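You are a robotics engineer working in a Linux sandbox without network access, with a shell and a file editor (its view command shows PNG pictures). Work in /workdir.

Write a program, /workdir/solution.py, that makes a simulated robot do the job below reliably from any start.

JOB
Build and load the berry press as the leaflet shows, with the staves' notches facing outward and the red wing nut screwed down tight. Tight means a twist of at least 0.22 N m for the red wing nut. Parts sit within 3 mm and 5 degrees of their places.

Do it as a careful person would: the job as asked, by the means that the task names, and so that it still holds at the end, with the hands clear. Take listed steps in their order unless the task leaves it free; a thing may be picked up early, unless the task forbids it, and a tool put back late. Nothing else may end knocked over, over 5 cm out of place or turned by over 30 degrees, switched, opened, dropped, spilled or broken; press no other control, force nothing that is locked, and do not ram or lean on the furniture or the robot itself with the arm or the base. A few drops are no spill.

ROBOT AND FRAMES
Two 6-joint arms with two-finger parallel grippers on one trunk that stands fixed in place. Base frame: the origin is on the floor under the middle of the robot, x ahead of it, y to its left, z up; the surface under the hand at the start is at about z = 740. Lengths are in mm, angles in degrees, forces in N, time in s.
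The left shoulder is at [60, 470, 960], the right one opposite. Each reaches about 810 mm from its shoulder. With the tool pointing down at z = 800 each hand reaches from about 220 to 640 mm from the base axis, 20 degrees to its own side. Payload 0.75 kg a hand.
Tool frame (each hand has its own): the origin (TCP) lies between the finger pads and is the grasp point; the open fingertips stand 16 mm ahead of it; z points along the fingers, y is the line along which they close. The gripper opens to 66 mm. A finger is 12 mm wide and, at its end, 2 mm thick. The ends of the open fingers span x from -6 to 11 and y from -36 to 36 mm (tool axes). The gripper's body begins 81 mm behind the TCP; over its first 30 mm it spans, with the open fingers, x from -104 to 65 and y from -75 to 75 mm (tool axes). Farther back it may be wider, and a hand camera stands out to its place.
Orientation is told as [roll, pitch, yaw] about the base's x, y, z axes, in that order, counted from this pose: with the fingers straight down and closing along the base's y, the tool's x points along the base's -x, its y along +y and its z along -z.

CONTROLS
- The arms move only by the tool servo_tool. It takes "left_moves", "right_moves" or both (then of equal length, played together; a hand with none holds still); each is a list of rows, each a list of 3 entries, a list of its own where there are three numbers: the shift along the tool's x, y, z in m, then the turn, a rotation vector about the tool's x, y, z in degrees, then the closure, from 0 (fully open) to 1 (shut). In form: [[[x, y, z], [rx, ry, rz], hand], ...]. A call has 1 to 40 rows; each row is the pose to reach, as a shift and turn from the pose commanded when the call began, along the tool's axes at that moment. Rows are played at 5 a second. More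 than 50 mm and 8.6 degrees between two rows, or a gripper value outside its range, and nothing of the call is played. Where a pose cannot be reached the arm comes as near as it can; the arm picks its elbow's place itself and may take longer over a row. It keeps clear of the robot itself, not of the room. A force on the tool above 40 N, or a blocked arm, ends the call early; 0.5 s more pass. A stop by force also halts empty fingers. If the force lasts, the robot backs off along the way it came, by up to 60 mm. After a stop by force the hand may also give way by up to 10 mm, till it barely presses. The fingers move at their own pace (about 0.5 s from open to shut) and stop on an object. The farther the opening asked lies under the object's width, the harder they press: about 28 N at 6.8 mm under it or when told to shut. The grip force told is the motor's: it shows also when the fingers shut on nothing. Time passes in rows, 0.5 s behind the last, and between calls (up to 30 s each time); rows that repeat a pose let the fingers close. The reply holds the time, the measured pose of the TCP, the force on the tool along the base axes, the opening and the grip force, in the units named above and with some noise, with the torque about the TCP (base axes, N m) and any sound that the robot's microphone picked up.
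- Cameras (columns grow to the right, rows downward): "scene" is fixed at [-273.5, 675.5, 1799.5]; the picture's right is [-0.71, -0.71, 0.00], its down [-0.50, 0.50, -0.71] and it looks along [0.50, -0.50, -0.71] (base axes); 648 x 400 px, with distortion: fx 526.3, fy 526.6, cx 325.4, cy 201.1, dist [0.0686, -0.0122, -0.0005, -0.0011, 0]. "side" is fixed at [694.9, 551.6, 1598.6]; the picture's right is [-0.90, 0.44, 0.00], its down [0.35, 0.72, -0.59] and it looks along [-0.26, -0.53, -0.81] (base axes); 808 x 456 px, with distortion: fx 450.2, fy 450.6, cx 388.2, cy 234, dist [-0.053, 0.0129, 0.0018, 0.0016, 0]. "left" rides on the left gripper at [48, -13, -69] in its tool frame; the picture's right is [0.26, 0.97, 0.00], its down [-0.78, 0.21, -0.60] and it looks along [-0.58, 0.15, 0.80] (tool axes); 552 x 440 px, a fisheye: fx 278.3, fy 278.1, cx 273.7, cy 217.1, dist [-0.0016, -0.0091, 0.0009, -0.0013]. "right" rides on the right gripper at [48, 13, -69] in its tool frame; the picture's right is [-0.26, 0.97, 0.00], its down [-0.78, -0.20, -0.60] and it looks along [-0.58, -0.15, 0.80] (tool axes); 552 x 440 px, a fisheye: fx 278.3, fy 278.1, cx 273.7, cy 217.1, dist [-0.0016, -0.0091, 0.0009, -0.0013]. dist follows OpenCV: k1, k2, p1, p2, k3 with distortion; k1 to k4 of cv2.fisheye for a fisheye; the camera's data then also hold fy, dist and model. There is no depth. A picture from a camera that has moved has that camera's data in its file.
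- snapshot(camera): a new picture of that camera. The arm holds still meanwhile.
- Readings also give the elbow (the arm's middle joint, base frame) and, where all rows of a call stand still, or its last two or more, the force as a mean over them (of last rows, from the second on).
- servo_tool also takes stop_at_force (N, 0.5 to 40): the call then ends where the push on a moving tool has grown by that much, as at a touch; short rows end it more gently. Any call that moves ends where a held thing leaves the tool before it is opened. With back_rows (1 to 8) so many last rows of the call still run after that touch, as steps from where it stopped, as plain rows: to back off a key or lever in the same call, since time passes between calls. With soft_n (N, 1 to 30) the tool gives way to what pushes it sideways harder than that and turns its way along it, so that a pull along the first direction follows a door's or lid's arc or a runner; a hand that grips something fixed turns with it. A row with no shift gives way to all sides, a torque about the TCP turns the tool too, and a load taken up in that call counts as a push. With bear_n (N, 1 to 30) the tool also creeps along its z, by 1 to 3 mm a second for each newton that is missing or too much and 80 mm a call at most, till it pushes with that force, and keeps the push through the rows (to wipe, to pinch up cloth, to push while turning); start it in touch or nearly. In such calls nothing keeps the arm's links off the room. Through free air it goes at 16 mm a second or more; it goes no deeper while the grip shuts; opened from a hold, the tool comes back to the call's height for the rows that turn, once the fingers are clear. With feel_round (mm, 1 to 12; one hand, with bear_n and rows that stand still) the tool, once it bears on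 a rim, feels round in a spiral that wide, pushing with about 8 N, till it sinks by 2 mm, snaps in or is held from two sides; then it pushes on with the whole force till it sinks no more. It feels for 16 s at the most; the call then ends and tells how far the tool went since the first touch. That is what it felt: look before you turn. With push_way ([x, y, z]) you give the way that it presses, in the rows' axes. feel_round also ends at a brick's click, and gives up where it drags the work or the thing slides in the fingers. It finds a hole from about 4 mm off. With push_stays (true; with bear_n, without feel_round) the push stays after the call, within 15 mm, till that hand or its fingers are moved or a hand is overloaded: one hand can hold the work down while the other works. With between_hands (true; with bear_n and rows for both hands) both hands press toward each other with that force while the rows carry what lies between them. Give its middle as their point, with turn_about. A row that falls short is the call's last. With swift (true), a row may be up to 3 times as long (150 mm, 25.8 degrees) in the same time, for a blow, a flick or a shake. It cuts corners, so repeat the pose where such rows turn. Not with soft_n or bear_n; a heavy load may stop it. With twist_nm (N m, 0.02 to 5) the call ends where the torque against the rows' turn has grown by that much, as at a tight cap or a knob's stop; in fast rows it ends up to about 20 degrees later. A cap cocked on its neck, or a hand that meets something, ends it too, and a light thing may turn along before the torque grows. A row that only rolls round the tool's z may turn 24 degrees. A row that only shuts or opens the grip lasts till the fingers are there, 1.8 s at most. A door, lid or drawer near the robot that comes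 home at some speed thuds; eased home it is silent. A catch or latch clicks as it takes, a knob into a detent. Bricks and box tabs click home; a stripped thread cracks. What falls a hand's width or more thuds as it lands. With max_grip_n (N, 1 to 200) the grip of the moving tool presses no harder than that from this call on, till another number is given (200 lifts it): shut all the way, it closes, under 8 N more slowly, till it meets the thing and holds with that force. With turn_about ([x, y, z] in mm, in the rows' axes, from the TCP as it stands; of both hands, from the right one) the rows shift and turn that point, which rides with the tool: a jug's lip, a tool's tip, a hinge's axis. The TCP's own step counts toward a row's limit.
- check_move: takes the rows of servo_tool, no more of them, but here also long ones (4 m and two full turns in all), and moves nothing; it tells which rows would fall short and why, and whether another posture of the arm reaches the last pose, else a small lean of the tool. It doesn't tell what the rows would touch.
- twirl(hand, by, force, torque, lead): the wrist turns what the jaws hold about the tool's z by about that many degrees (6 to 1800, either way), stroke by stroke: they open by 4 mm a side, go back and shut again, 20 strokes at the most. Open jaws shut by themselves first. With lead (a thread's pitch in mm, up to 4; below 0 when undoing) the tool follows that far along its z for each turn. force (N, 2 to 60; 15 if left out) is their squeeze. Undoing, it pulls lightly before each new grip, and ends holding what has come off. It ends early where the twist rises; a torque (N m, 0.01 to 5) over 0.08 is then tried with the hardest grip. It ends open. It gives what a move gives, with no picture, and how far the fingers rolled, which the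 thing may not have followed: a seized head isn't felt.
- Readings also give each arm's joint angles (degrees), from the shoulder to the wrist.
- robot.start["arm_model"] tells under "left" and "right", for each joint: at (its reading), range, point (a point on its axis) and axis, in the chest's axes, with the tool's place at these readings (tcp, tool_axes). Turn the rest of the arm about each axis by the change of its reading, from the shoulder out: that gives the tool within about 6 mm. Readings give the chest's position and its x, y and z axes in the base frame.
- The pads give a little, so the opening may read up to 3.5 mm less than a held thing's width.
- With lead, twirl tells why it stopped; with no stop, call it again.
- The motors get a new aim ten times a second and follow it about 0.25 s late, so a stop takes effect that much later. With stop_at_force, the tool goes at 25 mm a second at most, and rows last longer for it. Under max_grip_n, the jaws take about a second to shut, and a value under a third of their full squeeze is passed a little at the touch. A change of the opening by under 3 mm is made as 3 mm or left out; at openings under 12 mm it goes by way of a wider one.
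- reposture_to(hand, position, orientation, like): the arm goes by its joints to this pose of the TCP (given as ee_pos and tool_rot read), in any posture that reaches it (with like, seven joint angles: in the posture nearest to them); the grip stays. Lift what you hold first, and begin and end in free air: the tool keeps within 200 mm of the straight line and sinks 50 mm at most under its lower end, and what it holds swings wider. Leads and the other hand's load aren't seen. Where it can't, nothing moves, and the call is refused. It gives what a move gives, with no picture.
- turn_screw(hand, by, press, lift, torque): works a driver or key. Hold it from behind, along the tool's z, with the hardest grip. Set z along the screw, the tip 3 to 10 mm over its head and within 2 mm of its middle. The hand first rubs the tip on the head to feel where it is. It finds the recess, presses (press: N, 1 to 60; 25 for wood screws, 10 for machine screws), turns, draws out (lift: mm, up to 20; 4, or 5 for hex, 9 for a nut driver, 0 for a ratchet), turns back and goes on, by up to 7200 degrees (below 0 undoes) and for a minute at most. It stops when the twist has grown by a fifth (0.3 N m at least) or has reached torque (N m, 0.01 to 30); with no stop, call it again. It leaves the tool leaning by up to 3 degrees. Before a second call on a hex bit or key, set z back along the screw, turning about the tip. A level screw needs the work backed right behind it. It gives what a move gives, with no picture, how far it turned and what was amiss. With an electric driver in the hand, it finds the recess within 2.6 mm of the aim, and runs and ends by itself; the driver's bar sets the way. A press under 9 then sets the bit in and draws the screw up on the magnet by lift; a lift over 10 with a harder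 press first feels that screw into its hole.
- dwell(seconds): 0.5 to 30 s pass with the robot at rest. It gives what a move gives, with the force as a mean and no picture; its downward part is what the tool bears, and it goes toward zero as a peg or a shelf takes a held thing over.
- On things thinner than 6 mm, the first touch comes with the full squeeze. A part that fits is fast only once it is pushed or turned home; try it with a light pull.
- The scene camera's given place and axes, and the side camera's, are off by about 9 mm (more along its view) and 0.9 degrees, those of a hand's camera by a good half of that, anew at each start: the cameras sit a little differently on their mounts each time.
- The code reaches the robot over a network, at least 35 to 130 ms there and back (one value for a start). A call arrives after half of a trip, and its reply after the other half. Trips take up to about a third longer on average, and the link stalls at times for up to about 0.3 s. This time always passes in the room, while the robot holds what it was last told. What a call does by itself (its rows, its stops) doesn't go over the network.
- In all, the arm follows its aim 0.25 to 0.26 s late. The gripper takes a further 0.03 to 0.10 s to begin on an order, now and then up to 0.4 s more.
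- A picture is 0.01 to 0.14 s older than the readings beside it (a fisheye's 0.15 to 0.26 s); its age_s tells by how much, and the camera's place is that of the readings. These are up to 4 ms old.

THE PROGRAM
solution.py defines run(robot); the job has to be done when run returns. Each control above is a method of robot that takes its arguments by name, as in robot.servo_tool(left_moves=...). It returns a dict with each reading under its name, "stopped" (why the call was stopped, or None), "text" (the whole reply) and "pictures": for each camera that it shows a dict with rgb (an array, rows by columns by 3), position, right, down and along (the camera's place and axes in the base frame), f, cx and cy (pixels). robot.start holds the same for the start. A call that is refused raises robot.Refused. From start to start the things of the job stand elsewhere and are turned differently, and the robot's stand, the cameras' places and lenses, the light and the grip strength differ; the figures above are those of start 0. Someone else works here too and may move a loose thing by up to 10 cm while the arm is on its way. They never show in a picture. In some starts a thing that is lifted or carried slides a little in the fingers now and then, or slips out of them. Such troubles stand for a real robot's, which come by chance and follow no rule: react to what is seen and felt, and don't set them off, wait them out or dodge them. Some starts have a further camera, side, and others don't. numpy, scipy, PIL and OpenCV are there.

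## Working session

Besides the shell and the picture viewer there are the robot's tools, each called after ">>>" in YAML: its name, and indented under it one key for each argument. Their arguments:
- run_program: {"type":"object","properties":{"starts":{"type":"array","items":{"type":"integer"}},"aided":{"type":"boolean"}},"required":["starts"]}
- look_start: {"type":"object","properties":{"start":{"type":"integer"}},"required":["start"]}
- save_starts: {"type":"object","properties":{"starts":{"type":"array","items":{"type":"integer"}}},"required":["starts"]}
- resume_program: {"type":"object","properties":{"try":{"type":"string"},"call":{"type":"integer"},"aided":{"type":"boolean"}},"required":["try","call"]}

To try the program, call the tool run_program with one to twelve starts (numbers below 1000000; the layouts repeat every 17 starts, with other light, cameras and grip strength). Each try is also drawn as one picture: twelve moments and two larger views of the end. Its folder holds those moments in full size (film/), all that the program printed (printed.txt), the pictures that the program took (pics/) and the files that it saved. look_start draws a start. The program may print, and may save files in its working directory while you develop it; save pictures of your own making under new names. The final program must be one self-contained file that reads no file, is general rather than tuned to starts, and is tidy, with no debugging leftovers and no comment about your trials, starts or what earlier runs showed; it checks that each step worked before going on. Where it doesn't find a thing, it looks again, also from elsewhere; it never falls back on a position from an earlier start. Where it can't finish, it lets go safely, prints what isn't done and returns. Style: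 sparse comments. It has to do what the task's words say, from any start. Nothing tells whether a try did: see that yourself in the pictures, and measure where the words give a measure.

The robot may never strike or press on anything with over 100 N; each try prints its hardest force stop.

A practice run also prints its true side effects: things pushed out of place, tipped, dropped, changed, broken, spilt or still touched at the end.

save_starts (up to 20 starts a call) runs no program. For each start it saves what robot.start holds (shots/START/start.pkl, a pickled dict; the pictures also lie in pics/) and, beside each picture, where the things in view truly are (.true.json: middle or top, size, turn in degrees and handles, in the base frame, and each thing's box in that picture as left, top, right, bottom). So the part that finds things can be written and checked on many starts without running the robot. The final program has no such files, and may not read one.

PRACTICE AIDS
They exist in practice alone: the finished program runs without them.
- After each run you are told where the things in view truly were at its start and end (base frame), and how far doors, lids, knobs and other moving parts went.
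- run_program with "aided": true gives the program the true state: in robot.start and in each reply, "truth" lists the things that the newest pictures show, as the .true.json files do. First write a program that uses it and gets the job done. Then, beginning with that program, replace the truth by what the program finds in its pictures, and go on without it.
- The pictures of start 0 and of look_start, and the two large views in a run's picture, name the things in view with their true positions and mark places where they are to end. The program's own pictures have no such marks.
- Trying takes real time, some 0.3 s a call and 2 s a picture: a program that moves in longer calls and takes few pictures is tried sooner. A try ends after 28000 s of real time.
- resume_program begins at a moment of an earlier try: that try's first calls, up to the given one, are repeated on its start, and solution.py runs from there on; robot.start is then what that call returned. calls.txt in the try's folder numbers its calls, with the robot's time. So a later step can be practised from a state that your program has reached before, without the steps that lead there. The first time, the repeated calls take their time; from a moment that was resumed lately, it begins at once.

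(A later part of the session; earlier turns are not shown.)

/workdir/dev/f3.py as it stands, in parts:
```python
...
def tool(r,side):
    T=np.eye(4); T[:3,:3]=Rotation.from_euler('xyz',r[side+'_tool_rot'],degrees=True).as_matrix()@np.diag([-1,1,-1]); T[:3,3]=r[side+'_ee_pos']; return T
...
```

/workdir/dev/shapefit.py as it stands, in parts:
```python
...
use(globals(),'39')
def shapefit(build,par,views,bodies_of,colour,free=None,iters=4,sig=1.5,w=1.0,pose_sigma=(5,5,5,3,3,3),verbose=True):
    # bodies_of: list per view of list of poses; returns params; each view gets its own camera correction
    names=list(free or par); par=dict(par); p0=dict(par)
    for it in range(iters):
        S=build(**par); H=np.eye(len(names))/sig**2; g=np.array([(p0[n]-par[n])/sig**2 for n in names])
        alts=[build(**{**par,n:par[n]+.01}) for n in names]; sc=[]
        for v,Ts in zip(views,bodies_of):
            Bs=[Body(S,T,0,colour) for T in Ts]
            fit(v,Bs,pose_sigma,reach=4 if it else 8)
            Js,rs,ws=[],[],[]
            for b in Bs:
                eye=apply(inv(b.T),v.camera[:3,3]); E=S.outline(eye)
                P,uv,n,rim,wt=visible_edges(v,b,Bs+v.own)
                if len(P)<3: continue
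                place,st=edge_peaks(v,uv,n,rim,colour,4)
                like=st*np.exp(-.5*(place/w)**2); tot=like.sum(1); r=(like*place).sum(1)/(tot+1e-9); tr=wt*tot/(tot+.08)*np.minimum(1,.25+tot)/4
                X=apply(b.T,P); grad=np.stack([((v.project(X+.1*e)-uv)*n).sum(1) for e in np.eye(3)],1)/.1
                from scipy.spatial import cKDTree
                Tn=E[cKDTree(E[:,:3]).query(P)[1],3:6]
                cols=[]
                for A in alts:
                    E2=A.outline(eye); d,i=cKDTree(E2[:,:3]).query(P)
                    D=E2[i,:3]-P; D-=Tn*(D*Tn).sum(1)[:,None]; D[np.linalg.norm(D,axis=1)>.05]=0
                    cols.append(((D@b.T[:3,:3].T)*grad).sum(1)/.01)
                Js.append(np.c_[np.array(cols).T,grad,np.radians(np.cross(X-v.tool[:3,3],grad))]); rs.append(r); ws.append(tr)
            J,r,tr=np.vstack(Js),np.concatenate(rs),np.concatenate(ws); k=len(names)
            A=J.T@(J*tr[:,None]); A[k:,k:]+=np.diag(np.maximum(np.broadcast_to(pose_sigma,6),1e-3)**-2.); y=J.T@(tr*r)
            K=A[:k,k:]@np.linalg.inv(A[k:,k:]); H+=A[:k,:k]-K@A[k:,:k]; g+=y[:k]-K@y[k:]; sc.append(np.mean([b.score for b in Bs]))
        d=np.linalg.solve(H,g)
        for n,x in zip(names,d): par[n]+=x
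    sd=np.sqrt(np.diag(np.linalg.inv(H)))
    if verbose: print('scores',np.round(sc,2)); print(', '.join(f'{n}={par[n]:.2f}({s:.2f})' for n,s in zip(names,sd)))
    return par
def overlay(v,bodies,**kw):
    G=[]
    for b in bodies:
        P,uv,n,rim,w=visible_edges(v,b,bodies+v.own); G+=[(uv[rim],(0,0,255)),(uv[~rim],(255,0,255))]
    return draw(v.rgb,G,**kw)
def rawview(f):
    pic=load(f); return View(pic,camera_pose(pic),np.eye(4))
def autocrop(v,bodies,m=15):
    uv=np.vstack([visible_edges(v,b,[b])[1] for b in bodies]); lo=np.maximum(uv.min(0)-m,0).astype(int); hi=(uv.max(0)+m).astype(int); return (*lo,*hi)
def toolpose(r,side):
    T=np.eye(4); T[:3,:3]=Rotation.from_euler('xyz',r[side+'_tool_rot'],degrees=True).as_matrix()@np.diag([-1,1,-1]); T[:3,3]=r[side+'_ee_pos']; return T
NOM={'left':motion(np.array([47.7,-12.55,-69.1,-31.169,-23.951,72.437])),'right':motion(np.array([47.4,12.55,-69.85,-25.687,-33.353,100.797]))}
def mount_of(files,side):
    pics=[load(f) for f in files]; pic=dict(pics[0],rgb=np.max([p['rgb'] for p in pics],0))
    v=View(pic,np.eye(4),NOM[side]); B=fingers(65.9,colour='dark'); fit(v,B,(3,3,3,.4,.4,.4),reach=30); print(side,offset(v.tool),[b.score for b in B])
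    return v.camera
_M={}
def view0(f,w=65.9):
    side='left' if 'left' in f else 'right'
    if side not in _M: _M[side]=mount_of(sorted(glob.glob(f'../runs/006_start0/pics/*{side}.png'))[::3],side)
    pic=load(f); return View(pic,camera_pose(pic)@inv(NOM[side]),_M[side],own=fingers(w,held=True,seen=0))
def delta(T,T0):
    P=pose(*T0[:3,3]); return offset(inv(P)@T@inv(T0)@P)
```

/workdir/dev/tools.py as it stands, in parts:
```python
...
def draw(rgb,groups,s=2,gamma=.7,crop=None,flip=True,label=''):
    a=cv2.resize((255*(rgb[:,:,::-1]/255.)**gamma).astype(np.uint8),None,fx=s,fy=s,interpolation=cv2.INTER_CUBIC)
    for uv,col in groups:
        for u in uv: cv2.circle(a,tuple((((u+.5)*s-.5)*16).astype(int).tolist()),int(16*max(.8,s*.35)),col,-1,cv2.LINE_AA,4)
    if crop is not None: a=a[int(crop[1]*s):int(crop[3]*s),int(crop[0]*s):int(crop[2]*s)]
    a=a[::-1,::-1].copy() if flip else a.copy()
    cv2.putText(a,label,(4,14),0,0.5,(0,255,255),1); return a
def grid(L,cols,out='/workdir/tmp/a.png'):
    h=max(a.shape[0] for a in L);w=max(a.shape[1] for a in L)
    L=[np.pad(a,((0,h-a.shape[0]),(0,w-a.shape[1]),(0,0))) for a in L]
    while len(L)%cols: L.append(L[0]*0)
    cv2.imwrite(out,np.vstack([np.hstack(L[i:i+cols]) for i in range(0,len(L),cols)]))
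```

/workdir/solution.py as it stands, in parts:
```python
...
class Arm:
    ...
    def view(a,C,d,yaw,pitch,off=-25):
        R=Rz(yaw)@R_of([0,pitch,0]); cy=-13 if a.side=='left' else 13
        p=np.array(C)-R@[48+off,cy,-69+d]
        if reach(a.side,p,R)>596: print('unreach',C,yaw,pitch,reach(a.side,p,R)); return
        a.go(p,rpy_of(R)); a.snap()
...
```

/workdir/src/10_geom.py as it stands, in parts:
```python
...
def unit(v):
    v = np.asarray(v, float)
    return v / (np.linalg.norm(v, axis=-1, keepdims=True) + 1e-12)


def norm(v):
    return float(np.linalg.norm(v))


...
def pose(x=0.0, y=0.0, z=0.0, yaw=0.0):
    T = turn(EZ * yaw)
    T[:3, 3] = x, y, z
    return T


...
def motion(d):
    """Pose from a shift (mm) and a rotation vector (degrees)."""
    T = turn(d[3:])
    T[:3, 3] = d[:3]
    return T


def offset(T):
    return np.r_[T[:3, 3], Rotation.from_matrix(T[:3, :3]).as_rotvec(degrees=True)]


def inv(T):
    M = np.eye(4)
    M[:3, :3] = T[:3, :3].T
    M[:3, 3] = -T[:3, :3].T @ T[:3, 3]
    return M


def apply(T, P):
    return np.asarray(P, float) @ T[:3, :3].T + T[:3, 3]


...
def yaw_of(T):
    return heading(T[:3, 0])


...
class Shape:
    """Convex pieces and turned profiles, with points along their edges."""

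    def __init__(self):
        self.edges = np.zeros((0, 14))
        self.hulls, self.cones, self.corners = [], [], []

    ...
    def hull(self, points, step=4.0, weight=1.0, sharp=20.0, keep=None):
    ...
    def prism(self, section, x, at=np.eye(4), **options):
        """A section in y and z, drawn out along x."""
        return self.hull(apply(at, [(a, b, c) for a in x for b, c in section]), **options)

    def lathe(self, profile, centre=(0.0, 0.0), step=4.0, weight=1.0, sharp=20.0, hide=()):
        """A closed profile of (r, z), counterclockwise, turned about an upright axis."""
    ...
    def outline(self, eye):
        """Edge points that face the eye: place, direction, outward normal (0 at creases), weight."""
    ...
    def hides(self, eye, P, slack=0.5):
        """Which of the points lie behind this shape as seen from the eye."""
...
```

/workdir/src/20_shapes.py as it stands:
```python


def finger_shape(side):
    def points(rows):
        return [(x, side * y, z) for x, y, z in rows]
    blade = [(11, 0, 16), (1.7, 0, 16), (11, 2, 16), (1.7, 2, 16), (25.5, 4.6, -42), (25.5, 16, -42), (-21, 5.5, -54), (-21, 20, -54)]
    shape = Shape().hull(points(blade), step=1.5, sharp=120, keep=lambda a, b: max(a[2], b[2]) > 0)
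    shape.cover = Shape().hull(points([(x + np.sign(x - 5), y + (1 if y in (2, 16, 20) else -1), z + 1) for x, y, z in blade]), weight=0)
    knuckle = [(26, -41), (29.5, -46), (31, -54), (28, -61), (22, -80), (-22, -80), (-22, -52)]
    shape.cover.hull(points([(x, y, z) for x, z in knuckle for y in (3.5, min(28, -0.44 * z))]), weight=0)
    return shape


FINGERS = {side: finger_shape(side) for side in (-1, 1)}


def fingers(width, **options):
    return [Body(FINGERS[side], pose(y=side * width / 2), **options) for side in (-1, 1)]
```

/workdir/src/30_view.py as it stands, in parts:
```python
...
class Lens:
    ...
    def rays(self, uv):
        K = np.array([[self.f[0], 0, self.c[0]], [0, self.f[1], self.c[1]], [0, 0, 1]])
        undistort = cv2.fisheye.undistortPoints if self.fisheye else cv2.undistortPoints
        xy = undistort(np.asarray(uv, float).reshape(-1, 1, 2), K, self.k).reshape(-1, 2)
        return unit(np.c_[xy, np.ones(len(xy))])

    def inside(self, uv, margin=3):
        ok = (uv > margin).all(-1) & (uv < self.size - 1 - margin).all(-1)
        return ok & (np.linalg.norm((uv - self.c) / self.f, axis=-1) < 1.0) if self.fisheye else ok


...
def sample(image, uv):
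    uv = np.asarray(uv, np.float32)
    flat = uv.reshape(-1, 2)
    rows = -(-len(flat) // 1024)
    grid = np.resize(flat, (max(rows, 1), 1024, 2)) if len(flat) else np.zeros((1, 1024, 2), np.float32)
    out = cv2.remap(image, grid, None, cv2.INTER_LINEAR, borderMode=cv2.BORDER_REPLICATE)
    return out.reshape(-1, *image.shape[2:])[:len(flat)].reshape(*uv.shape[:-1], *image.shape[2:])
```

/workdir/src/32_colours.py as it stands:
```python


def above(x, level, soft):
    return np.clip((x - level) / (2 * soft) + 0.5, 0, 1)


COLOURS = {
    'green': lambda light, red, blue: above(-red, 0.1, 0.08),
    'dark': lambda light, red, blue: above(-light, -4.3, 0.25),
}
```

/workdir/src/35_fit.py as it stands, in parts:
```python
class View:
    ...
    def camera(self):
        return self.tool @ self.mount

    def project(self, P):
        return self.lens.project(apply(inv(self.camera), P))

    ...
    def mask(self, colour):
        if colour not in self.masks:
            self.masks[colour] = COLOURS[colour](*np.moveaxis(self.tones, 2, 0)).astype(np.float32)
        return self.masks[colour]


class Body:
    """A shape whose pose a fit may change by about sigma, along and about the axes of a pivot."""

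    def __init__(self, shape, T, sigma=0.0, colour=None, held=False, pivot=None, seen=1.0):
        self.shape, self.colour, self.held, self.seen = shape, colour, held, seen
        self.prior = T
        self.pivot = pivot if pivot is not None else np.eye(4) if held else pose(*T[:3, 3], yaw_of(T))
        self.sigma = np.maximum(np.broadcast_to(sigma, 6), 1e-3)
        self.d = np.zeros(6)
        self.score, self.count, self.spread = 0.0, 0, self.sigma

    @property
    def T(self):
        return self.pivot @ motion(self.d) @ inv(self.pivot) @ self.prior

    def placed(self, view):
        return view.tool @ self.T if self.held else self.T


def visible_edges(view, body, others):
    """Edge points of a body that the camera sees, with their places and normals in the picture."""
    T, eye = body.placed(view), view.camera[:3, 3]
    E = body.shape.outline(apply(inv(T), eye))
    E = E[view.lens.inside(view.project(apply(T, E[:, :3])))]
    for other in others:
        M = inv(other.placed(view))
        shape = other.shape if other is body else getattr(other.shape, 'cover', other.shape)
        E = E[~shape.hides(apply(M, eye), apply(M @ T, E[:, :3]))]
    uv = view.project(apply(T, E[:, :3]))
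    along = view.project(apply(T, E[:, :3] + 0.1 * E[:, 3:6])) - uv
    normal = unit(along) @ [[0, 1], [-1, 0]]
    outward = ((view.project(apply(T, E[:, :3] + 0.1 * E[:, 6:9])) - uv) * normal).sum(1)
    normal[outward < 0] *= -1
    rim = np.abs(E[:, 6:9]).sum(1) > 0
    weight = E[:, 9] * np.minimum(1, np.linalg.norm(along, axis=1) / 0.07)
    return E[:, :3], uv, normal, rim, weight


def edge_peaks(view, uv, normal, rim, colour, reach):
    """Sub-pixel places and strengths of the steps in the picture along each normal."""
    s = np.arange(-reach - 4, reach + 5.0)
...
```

View /workdir/tmp/a.png

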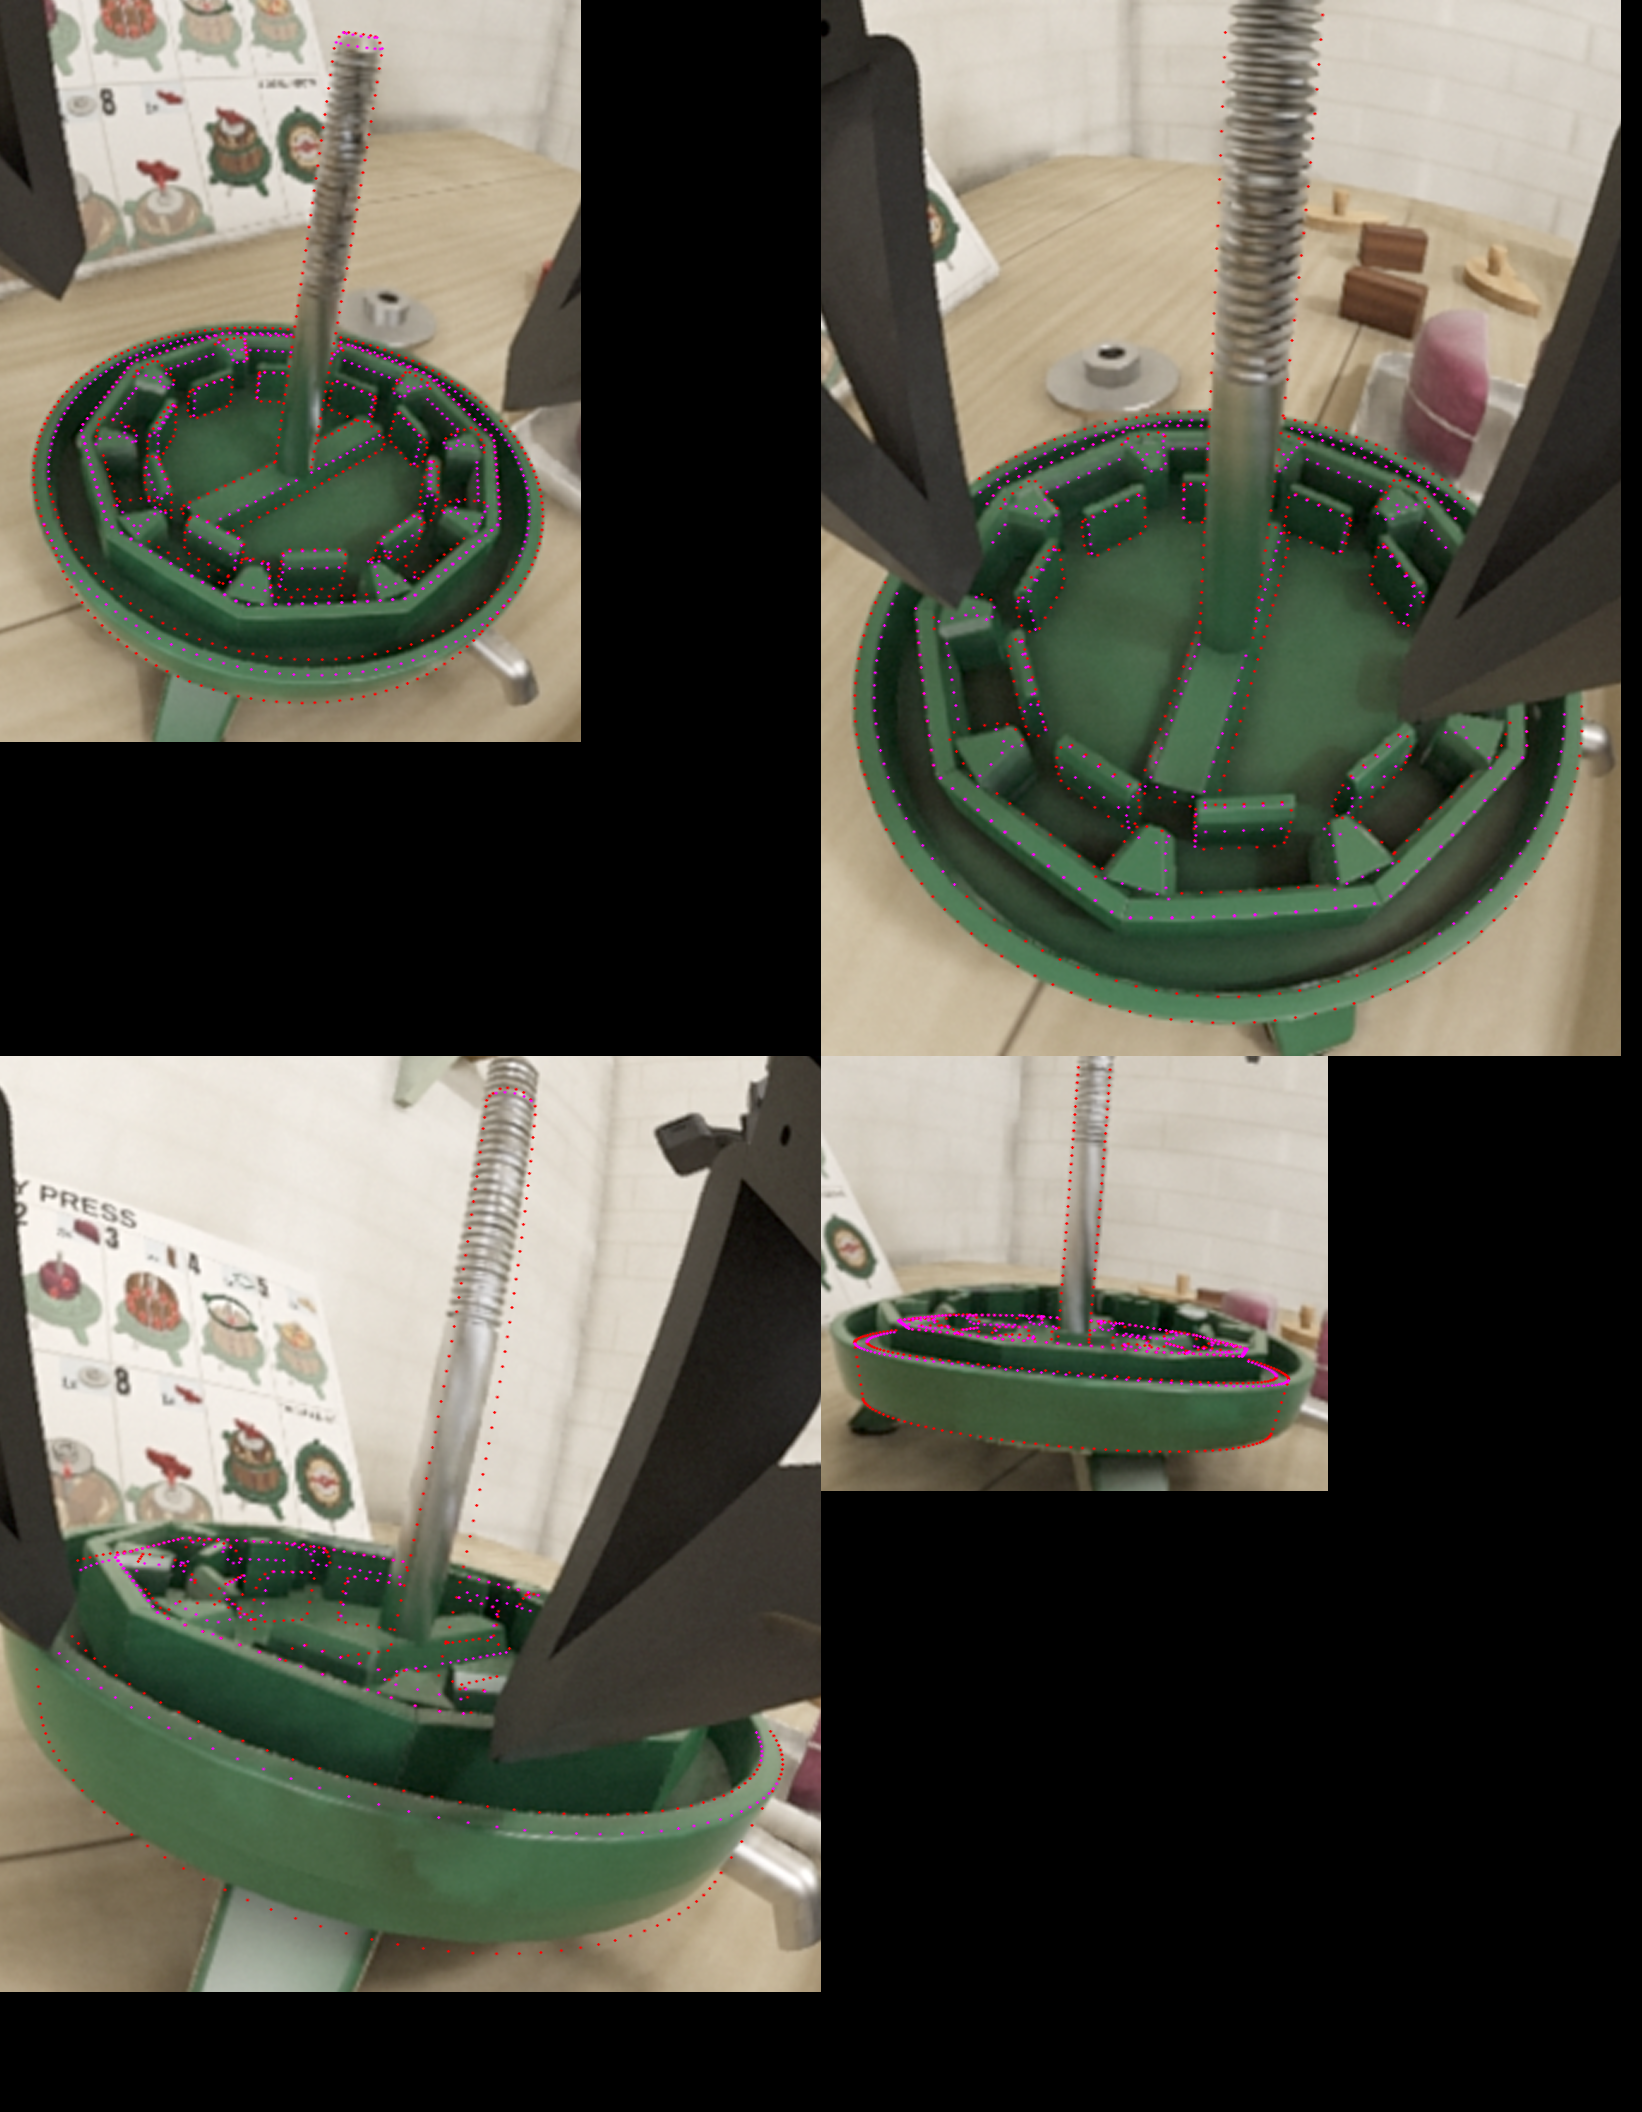

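```bash
cd /workdir/dev; python3 - <<'E'
p='/workdir/src/10_geom.py'; s=open(p).read()
s=s.replace("""    def __init__(self):
        self.edges = np.zeros((0, 14))""","""    def __init__(self, colour=None):
        self.colour, self.cover = colour, self
        self.edges = np.zeros((0, 14))""")
open(p,'w').write(s)
p='/workdir/src/20_shapes.py'; s=open(p).read()
s=s.replace("shape = Shape().hull(points(blade)","shape = Shape('dark').hull(points(blade)")
open(p,'w').write(s)
p='/workdir/src/35_fit.py'; s=open(p).read()
a=s.index('class Body')
s=s[:a]+'''class Body:
    """Shapes whose common pose a fit may change by about sigma, along and about the axes of a pivot."""

    def __init__(self, parts, T, sigma=0.0, held=False, pivot=None, seen=1.0):
        self.parts = [(parts, np.eye(4))] if isinstance(parts, Shape) else parts
        self.held, self.seen, self.prior = held, seen, T
        self.pivot = pivot if pivot is not None else np.eye(4) if held else pose(*T[:3, 3], yaw_of(T))
        self.sigma = np.maximum(np.broadcast_to(sigma, 6), 1e-3)
        self.d = np.zeros(6)
        self.score, self.count, self.spread = 0.0, 0, self.sigma

    @property
    def T(self):
        return self.pivot @ motion(self.d) @ inv(self.pivot) @ self.prior

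    def placed(self, view):
        return view.tool @ self.T if self.held else self.T


def solids(view, bodies):
    return [(shape, body.placed(view) @ at, body.seen) for body in bodies + view.own for shape, at in body.parts]


def covered(eye, P, things):
    hidden = np.zeros(len(P), bool)
    for shape, T, seen in things:
        M = inv(T)
        hidden[~hidden] = (shape if seen else shape.cover).hides(apply(M, eye), apply(M, P[~hidden]))
    return hidden


class Trace:
    """The edge points of one shape that a view shows, and the steps in the picture near them."""

    def __init__(self, view, shape, T, things):
        eye = view.camera[:3, 3]
        E = shape.outline(apply(inv(T), eye))
        E[:, :9] = np.c_[apply(T, E[:, :3]), E[:, 3:6] @ T[:3, :3].T, E[:, 6:9] @ T[:3, :3].T]
        E = E[view.lens.inside(view.project(E[:, :3]))]
        E = E[~covered(eye, E[:, :3], things)]
        self.colour, self.P, self.uv = shape.colour, E[:, :3], view.project(E[:, :3])
        along = view.project(self.P + 0.1 * E[:, 3:6]) - self.uv
        self.normal = unit(along) @ [[0, 1], [-1, 0]]
        self.normal[((view.project(self.P + 0.1 * E[:, 6:9]) - self.uv) * self.normal).sum(1) < 0] *= -1
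        self.weight = E[:, 9] * np.minimum(1, np.linalg.norm(along, axis=1) / 0.07)
        self.rim = np.abs(E[:, 6:9]).sum(1) > 0
        if self.rim.any():
            beyond = eye + 1500 * view.lens.rays((self.uv + 2.5 * self.normal)[self.rim]) @ view.camera[:3, :3].T
            self.rim[self.rim] = ~covered(eye, beyond, [t for t in things if t[0].colour == shape.colour])

    def search(self, view, reach):
        s = np.arange(-reach - 4, reach + 5.0)
        line = self.uv[:, None] + s[:, None] * self.normal[:, None]
        side = (self.normal @ [[0, 1], [-1, 0]])[:, None] * 1.2
        tones = sum(sample(view.tones, line + k * side) for k in (-1, 0, 1)) / 3
        step = np.linalg.norm((tones[:, 2:] - tones[:, :-2]) * [1.0, 1.5, 1.5], axis=2)
        a, b, c = step[:, 2:-4], step[:, 3:-3], step[:, 4:-2]
        self.place = s[4:-4] + np.clip(0.5 * (a - c) / np.minimum(a - 2 * b + c, -1e-6), -0.5, 0.5)
        self.strength = np.where((b >= a) & (b > c) & (b > 0.025), b ** 2 / (b ** 2 + 0.07 ** 2), 0)
        m = sample(view.mask(self.colour), line)
        inner, outer = (m[:, 1:-7] + m[:, 2:-6]) / 2, (m[:, 6:-2] + m[:, 7:-1]) / 2
        self.strength *= np.where(self.rim[:, None], (0.02 + inner) * (1 - 0.9 * outer), 0.4 * (0.05 + inner * outer))
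        self.strength *= view.lens.inside(line[:, 4:-4], 2)

    def pull(self, view, X, width):
        """How far off the nearby steps lie, how well they match, and how that changes with each point."""
        now = view.project(X)
        miss = self.place - ((now - self.uv) * self.normal).sum(1)[:, None]
        like = self.strength * np.exp(-0.5 * (miss / width) ** 2)
        total = like.sum(1)
        grad = np.stack([((view.project(X + 0.1 * e) - now) * self.normal).sum(1) for e in np.eye(3)], 1) / 0.1
        return (like * miss).sum(1) / (total + 1e-9), total, grad


def fit(view, bodies, tool_sigma=0.0, reach=10, finest=0.8):
    """Moves the bodies and the view's tool pose till the bodies' edges lie on the picture's."""
    hand = Body([], view.tool, tool_sigma, pivot=pose(*view.tool[:3, 3]))
    watched = [b for b in bodies if b.seen]
    free = [hand] + [b for b in watched if b.sigma.max() > 0.01]
    stiffness = np.concatenate([b.sigma ** -2.0 for b in free])
    width = reach / 2
    while True:
        things, traces = solids(view, bodies), []
        for b in watched:
            for shape, at in b.parts:
                trace = Trace(view, shape, b.placed(view) @ at, things)
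                trace.search(view, int(2.5 * width) + 1)
                traces.append((b, trace, apply(inv(b.placed(view)), trace.P)))
        for w in np.maximum(width * np.array([1, 1, 0.8, 0.65, 0.55]), finest):
            H, g = np.diag(stiffness), -stiffness * np.concatenate([b.d for b in free])
            for b in watched:
                b.count = b.matched = 1e-9
            for b, trace, P in traces:
                X = apply(b.placed(view), P)
                miss, total, grad = trace.pull(view, X, w)
                weight = trace.weight * np.where(trace.rim, 1, min(1, (1.5 / w) ** 2))
                trust = weight * total / (total + 0.08)
                b.count, b.matched = b.count + weight.sum(), b.matched + trust.sum()
                trust *= b.seen * np.minimum(1, 0.25 + total) / (4 * min(w, 2.5) ** 2)
                J = np.zeros((len(X), len(g)))
                for i, f in enumerate(free):
                    if f is b or (f is hand and not b.held):
                        G = view.tool @ f.pivot if f.held else f.pivot
                        arm = np.radians(np.cross(X - apply(G, f.d[:3]), grad))
                        J[:, 6 * i:6 * i + 6] = np.c_[grad @ G[:3, :3], arm @ G[:3, :3]] * (1 if f is b else -1)
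                H += J.T @ (J * trust[:, None])
                g += J.T @ (trust * miss)
            for b, step in zip(free, np.linalg.solve(H, g).reshape(-1, 6)):
                b.d = b.d + step
            view.tool = hand.T
        if width <= finest:
            break
        width = max(width * 0.5, finest)
    for b in watched:
        b.score = b.matched / (b.count + 1)
    for b, spread in zip(free, np.sqrt(np.diag(np.linalg.inv(H))).reshape(-1, 6)):
        b.spread = spread
    view.spread = hand.spread
'''
open(p,'w').write(s)
p='/workdir/dev/shapefit.py'; s=open(p).read()
a=s.index('def shapefit'); b=s.index('def rawview')
s=s[:a]+'''from scipy.spatial import cKDTree
import inspect
def defaults(f): return {k:v.default for k,v in inspect.signature(f).parameters.items()}
def asparts(S): return [(S,np.eye(4))] if isinstance(S,Shape) else S
def shapefit(build,par,views,bodies_of,fixed=(),iters=4,sig=1.5,w=1.0,pose_sigma=(5,5,5,3,3,3),reach=4):
    names=[k for k in par if k not in fixed]; par=dict(par); p0=dict(par)
    for it in range(iters):
        S=asparts(build(**par)); H=np.eye(len(names))/sig**2; g=np.array([(p0[n]-par[n])/sig**2 for n in names])
        alts=[asparts(build(**{**par,n:par[n]+.01})) for n in names]; sc=[]
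        for v,Ts in zip(views,bodies_of):
            Bs=[Body(S,T) for T in Ts]
            fit(v,Bs,pose_sigma,reach=reach); things=solids(v,Bs)
            Js,rs,ws=[],[],[]
            for b in Bs:
              for ip,(sh,at) in enumerate(S):
                T=b.T@at; eye=apply(inv(T),v.camera[:3,3]); E=sh.outline(eye)
                t=Trace(v,sh,T,things)
                if len(t.P)<3: continue
                t.search(v,4); r,tot,grad=t.pull(v,t.P,w); tr=t.weight*tot/(tot+.08)*np.minimum(1,.25+tot)/4
                P=apply(inv(T),t.P); Tn=E[cKDTree(E[:,:3]).query(P)[1],3:6]
                cols=[]
                for A in alts:
                    E2=A[ip][0].outline(eye); d,i=cKDTree(E2[:,:3]).query(P)
                    D=E2[i,:3]-P; D-=Tn*(D*Tn).sum(1)[:,None]; D[np.linalg.norm(D,axis=1)>.05]=0
                    cols.append(((D@T[:3,:3].T)*grad).sum(1)/.01)
                Js.append(np.c_[np.array(cols).T,grad,np.radians(np.cross(t.P-v.tool[:3,3],grad))]); rs.append(r); ws.append(tr)
            J,r,tr=np.vstack(Js),np.concatenate(rs),np.concatenate(ws); k=len(names)
            A=J.T@(J*tr[:,None]); A[k:,k:]+=np.diag(np.maximum(np.broadcast_to(pose_sigma,6),1e-3)**-2.); y=J.T@(tr*r)
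            K=A[:k,k:]@np.linalg.inv(A[k:,k:]); H+=A[:k,:k]-K@A[k:,:k]; g+=y[:k]-K@y[k:]; sc.append(np.mean([b.score for b in Bs]))
        d=np.linalg.solve(H,g)
        for n,x in zip(names,d): par[n]+=x
    sd=np.sqrt(np.diag(np.linalg.inv(H)))
    print('scores',np.round(sc,2)); print(', '.join(f'{n}={par[n]:.1f}({s:.1f})' for n,s in zip(names,sd)))
    return par
def traces(v,bodies):
    th=solids(v,bodies); return [Trace(v,s,b.placed(v)@at,th) for b in bodies if b.seen for s,at in b.parts]
def overlay(v,bodies,**kw):
    G=[]
    for t in traces(v,bodies): G+=[(t.uv[t.rim],(0,0,255)),(t.uv[~t.rim],(255,0,255))]
    return draw(v.rgb,G,**kw)
'''+s[b:]
s=s.replace("uv=np.vstack([visible_edges(v,b,[b])[1] for b in bodies])","uv=np.vstack([t.uv for t in traces(v,bodies)])").replace("fingers(65.9,colour='dark')","fingers(65.9)")
open(p,'w').write(s)
p='/workdir/src/32_colours.py'; s=open(p).read()
s=s.replace("}","    'steel': lambda light, red, blue: 0.5 + 0 * light,\n}")
open(p,'w').write(s)
E
cat > base1.py <<'E'
from shapefit import *
def build(R=97,Rb=94,Rm=96.5,zm=44,Ri=91.6,zt=62,zb=38,zf=50,A=76.5,Ai=70.3,zd=70,zc=65,Li=51.3,Lo=55.3,zl=65.7,zlc=61.5,lw=10,rw=9.2,rwt=6.3,rl=45.8,zr=56,rs=7,rt=6.5,zth=130,zs=216,dw=15.4,dwt=16.5,di=58,dit=61.5,zw=70.5,zwc=67,do=72.3):
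    s=Shape('green')
    s.lathe([(0,zb),(Rb,zb),(Rm,zm),(R,zt),(Ri,zt),(Ri,zf),(0,zf)],hide=(5,),sharp=40)
    p=Shape('steel').lathe([(0,zr),(rs,zr),(rs,zth),(rt,zth+1),(rt,zs-3),(rt-2,zs),(0,zs)],hide=(1,2,3))
    t=np.tan(np.radians(18))
    for k in range(10):
        at=pose(yaw=18+36*k)
        s.hull(apply(at,[(r,sg*r*t,z) for sg in(-1,1) for r,z in((A,zf),(A,zd),(A-.5,zd),(Ai,zc),(Ai,zf))]),keep=lambda a,b:min(a[2],b[2])>zf+1 and abs(a[2]-b[2])<.1)
        s.hull(apply(at,[(r,sg*lw,z) for sg in(-1,1) for r,z in((Li,zf),(Li,zl),(Li+.5,zl),(Lo,zlc),(Lo,zf))]))
        half=[(r,y,z) for r,y,z in ((di,dw,zf),(di,dw,zwc),(do,dw,zf),(do,dw,zwc),(dit,dwt,zw),(do,dwt,zw))]
        P=apply(pose(yaw=-18),half); P=np.vstack([P,P*[1,-1,1]])
        s.hull(apply(pose(yaw=36*k),P),keep=lambda a,b:min(a[2],b[2])>zf+1)
    s.prism([(-rw,zf),(rw,zf),(rwt,zr),(-rwt,zr)],(-rl,rl))
    return [(s,np.eye(4)),(p,np.eye(4))]
if __name__=='__main__':
    fs=[f'../runs/007_start0/pics/{n:03d}_left.png' for n in (8,14,18,29,3,6,12,20,26)]+[f'../runs/006_start0/pics/{n:03d}_left.png' for n in (3,6,17,20)]+[f'../runs/006_start0/pics/{n:03d}_right.png' for n in (0,48)]
    B=pose(381.5,19,740,-84); S=build(); V=[]; T0=[]
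    for f in fs:
        v=view0(f); T0.append(v.tool); b=Body(S,B); fit(v,[b],(6,6,6,3,3,3),reach=30); V.append(v)
    par=defaults(build)
    par=shapefit(build,par,V,[[B]]*len(V),fixed=('R','zs','zm','zth'),iters=6,w=2,sig=4,reach=8)
    par=shapefit(build,par,V,[[B]]*len(V),fixed=('R','zs','zm','zth'),iters=6,w=.9,sig=3)
    for f,v,t in zip(fs,V,T0): print(f[-22:],delta(v.tool,t),offset(inv(t)@v.tool))
    S=build(**par); b=Body(S,B); pickle.dump((par,[v.tool for v in V],fs),open('base.pkl','wb'))
    grid([overlay(v,[b],s=1.5,crop=autocrop(v,[b])) for v in (V[0],V[11],V[3])],3)
E
python3 base1.py
```

```text
left [ 0.63 -1.69  0.65  0.21  0.39 -0.64] [np.float64(0.8774590685110477), np.float64(0.8608142461166854)]
right [ 0.2   1.27 -0.94 -1.06  0.43  0.37] [np.float64(0.7859776201888674), np.float64(0.8872268035476848)]
scores [0.65 0.67 0.68 0.54 0.73 0.73 0.7  0.56 0.56 0.66 0.63 0.5  0.48 0.63 0.54]
Rb=91.1(0.3), Rm=93.2(0.2), Ri=91.5(0.1), zt=62.0(0.3), zb=38.0(0.4), zf=51.2(0.4), A=76.8(0.1), Ai=71.1(0.1), zd=69.9(0.3), zc=66.1(0.3), Li=51.2(0.1), Lo=55.2(0.1), zl=66.9(0.3), zlc=63.3(0.4), lw=10.0(0.1), rw=9.0(0.1), rwt=6.3(0.1), rl=45.8(0.2), zr=58.3(0.4), rs=6.7(0.1), rt=6.5(0.1), dw=15.4(0.2), dwt=16.0(0.1), di=57.5(0.2), dit=60.9(0.3), zw=70.2(0.3), zwc=67.6(0.4), do=72.2(0.1)
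scores [0.72 0.72 0.74 0.52 0.74 0.74 0.73 0.68 0.6  0.72 0.68 0.59 0.56 0.71 0.53]
Rb=90.5(0.3), Rm=92.3(0.4), Ri=91.5(0.1), zt=62.3(0.3), zb=38.8(0.5), zf=51.4(0.4), A=77.4(0.1), Ai=70.1(0.1), zd=68.7(0.3), zc=65.7(0.4), Li=50.4(0.1), Lo=55.4(0.1), zl=67.8(0.4), zlc=64.5(0.4), lw=9.9(0.1), rw=9.1(0.1), rwt=6.3(0.1), rl=46.0(0.3), zr=58.4(0.4), rs=6.9(0.1), rt=6.7(0.1), dw=15.7(0.1), dwt=16.1(0.1), di=57.5(0.2), dit=59.4(0.4), zw=69.1(0.4), zwc=68.1(0.4), do=72.2(0.1)
art0/pics/008_left.png [-2.01 -6.62  2.25 -1.44 -2.25 -0.3 ] [-4.39 -5.8  -0.15 -0.54 -2.55  0.63]
art0/pics/014_left.png [-0.21 -6.33 -0.39 -0.99 -2.1   0.11] [-6.13 -0.92  1.38 -1.96 -1.23  0.21]
art0/pics/018_left.png [-2.95 -5.6  -1.47 -1.26 -1.83  0.49] [-6.19  1.3   1.47 -2.21  0.2  -0.49]
art0/pics/029_left.png [-7.49 -1.35 -4.83 -2.62 -2.19  1.63] [ 1.67 -7.61  4.53 -2.14 -2.97 -0.95]
art0/pics/003_left.png [ 1.1  -6.45  0.06 -0.68 -2.24  0.22] [-5.23 -3.84  0.81 -1.1  -2.08 -0.05]
art0/pics/006_left.png [ 1.57 -4.67  0.09 -0.3  -2.16  0.08] [-1.59 -4.66  0.17  0.27 -2.16 -0.13]
art0/pics/012_left.png [ 2.81 -3.34 -1.12 -0.06 -2.13 -0.06] [-2.81 -3.33  1.14  0.06 -2.13  0.07]
art0/pics/020_left.png [-1.75 -3.68 -0.64 -0.65 -1.52  0.61] [-3.48  1.01  1.95 -1.69  0.48 -0.03]
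art0/pics/026_left.png [ 1.71 -1.9  -4.19 -1.52 -2.87 -0.36] [-1.66  0.53  4.58 -1.63 -2.75  0.68]
art0/pics/003_left.png [-1.55 -6.11  2.37 -1.39 -2.29 -0.31] [-4.33 -5.15 -0.29 -0.59 -2.54  0.68]
art0/pics/006_left.png [-7.45 -7.06  1.87 -0.71 -0.21 -1.35] [ -1.69 -10.25  -0.94   1.15  -0.68   0.76]
art0/pics/017_left.png [-8.1  -1.71 -3.62  0.14 -0.19 -0.31] [ 5.56 -7.13 -0.05  0.04 -0.01  0.39]
art0/pics/020_left.png [-6.75 -1.54 -1.27  1.87 -3.76 -4.81] [ 2.65 -6.4  -1.25  0.4  -0.95  6.3 ]
rt0/pics/000_right.png [ 7.74  0.63 -0.04  0.53 -0.49  2.38] [-7.74  0.59 -0.06 -0.5  -0.51 -2.38]
rt0/pics/048_right.png [-17.64  -1.13  -1.33   0.98  -3.87  -2.27] [ 4.4  17.16 -0.56  4.25 -1.65  0.54]
```

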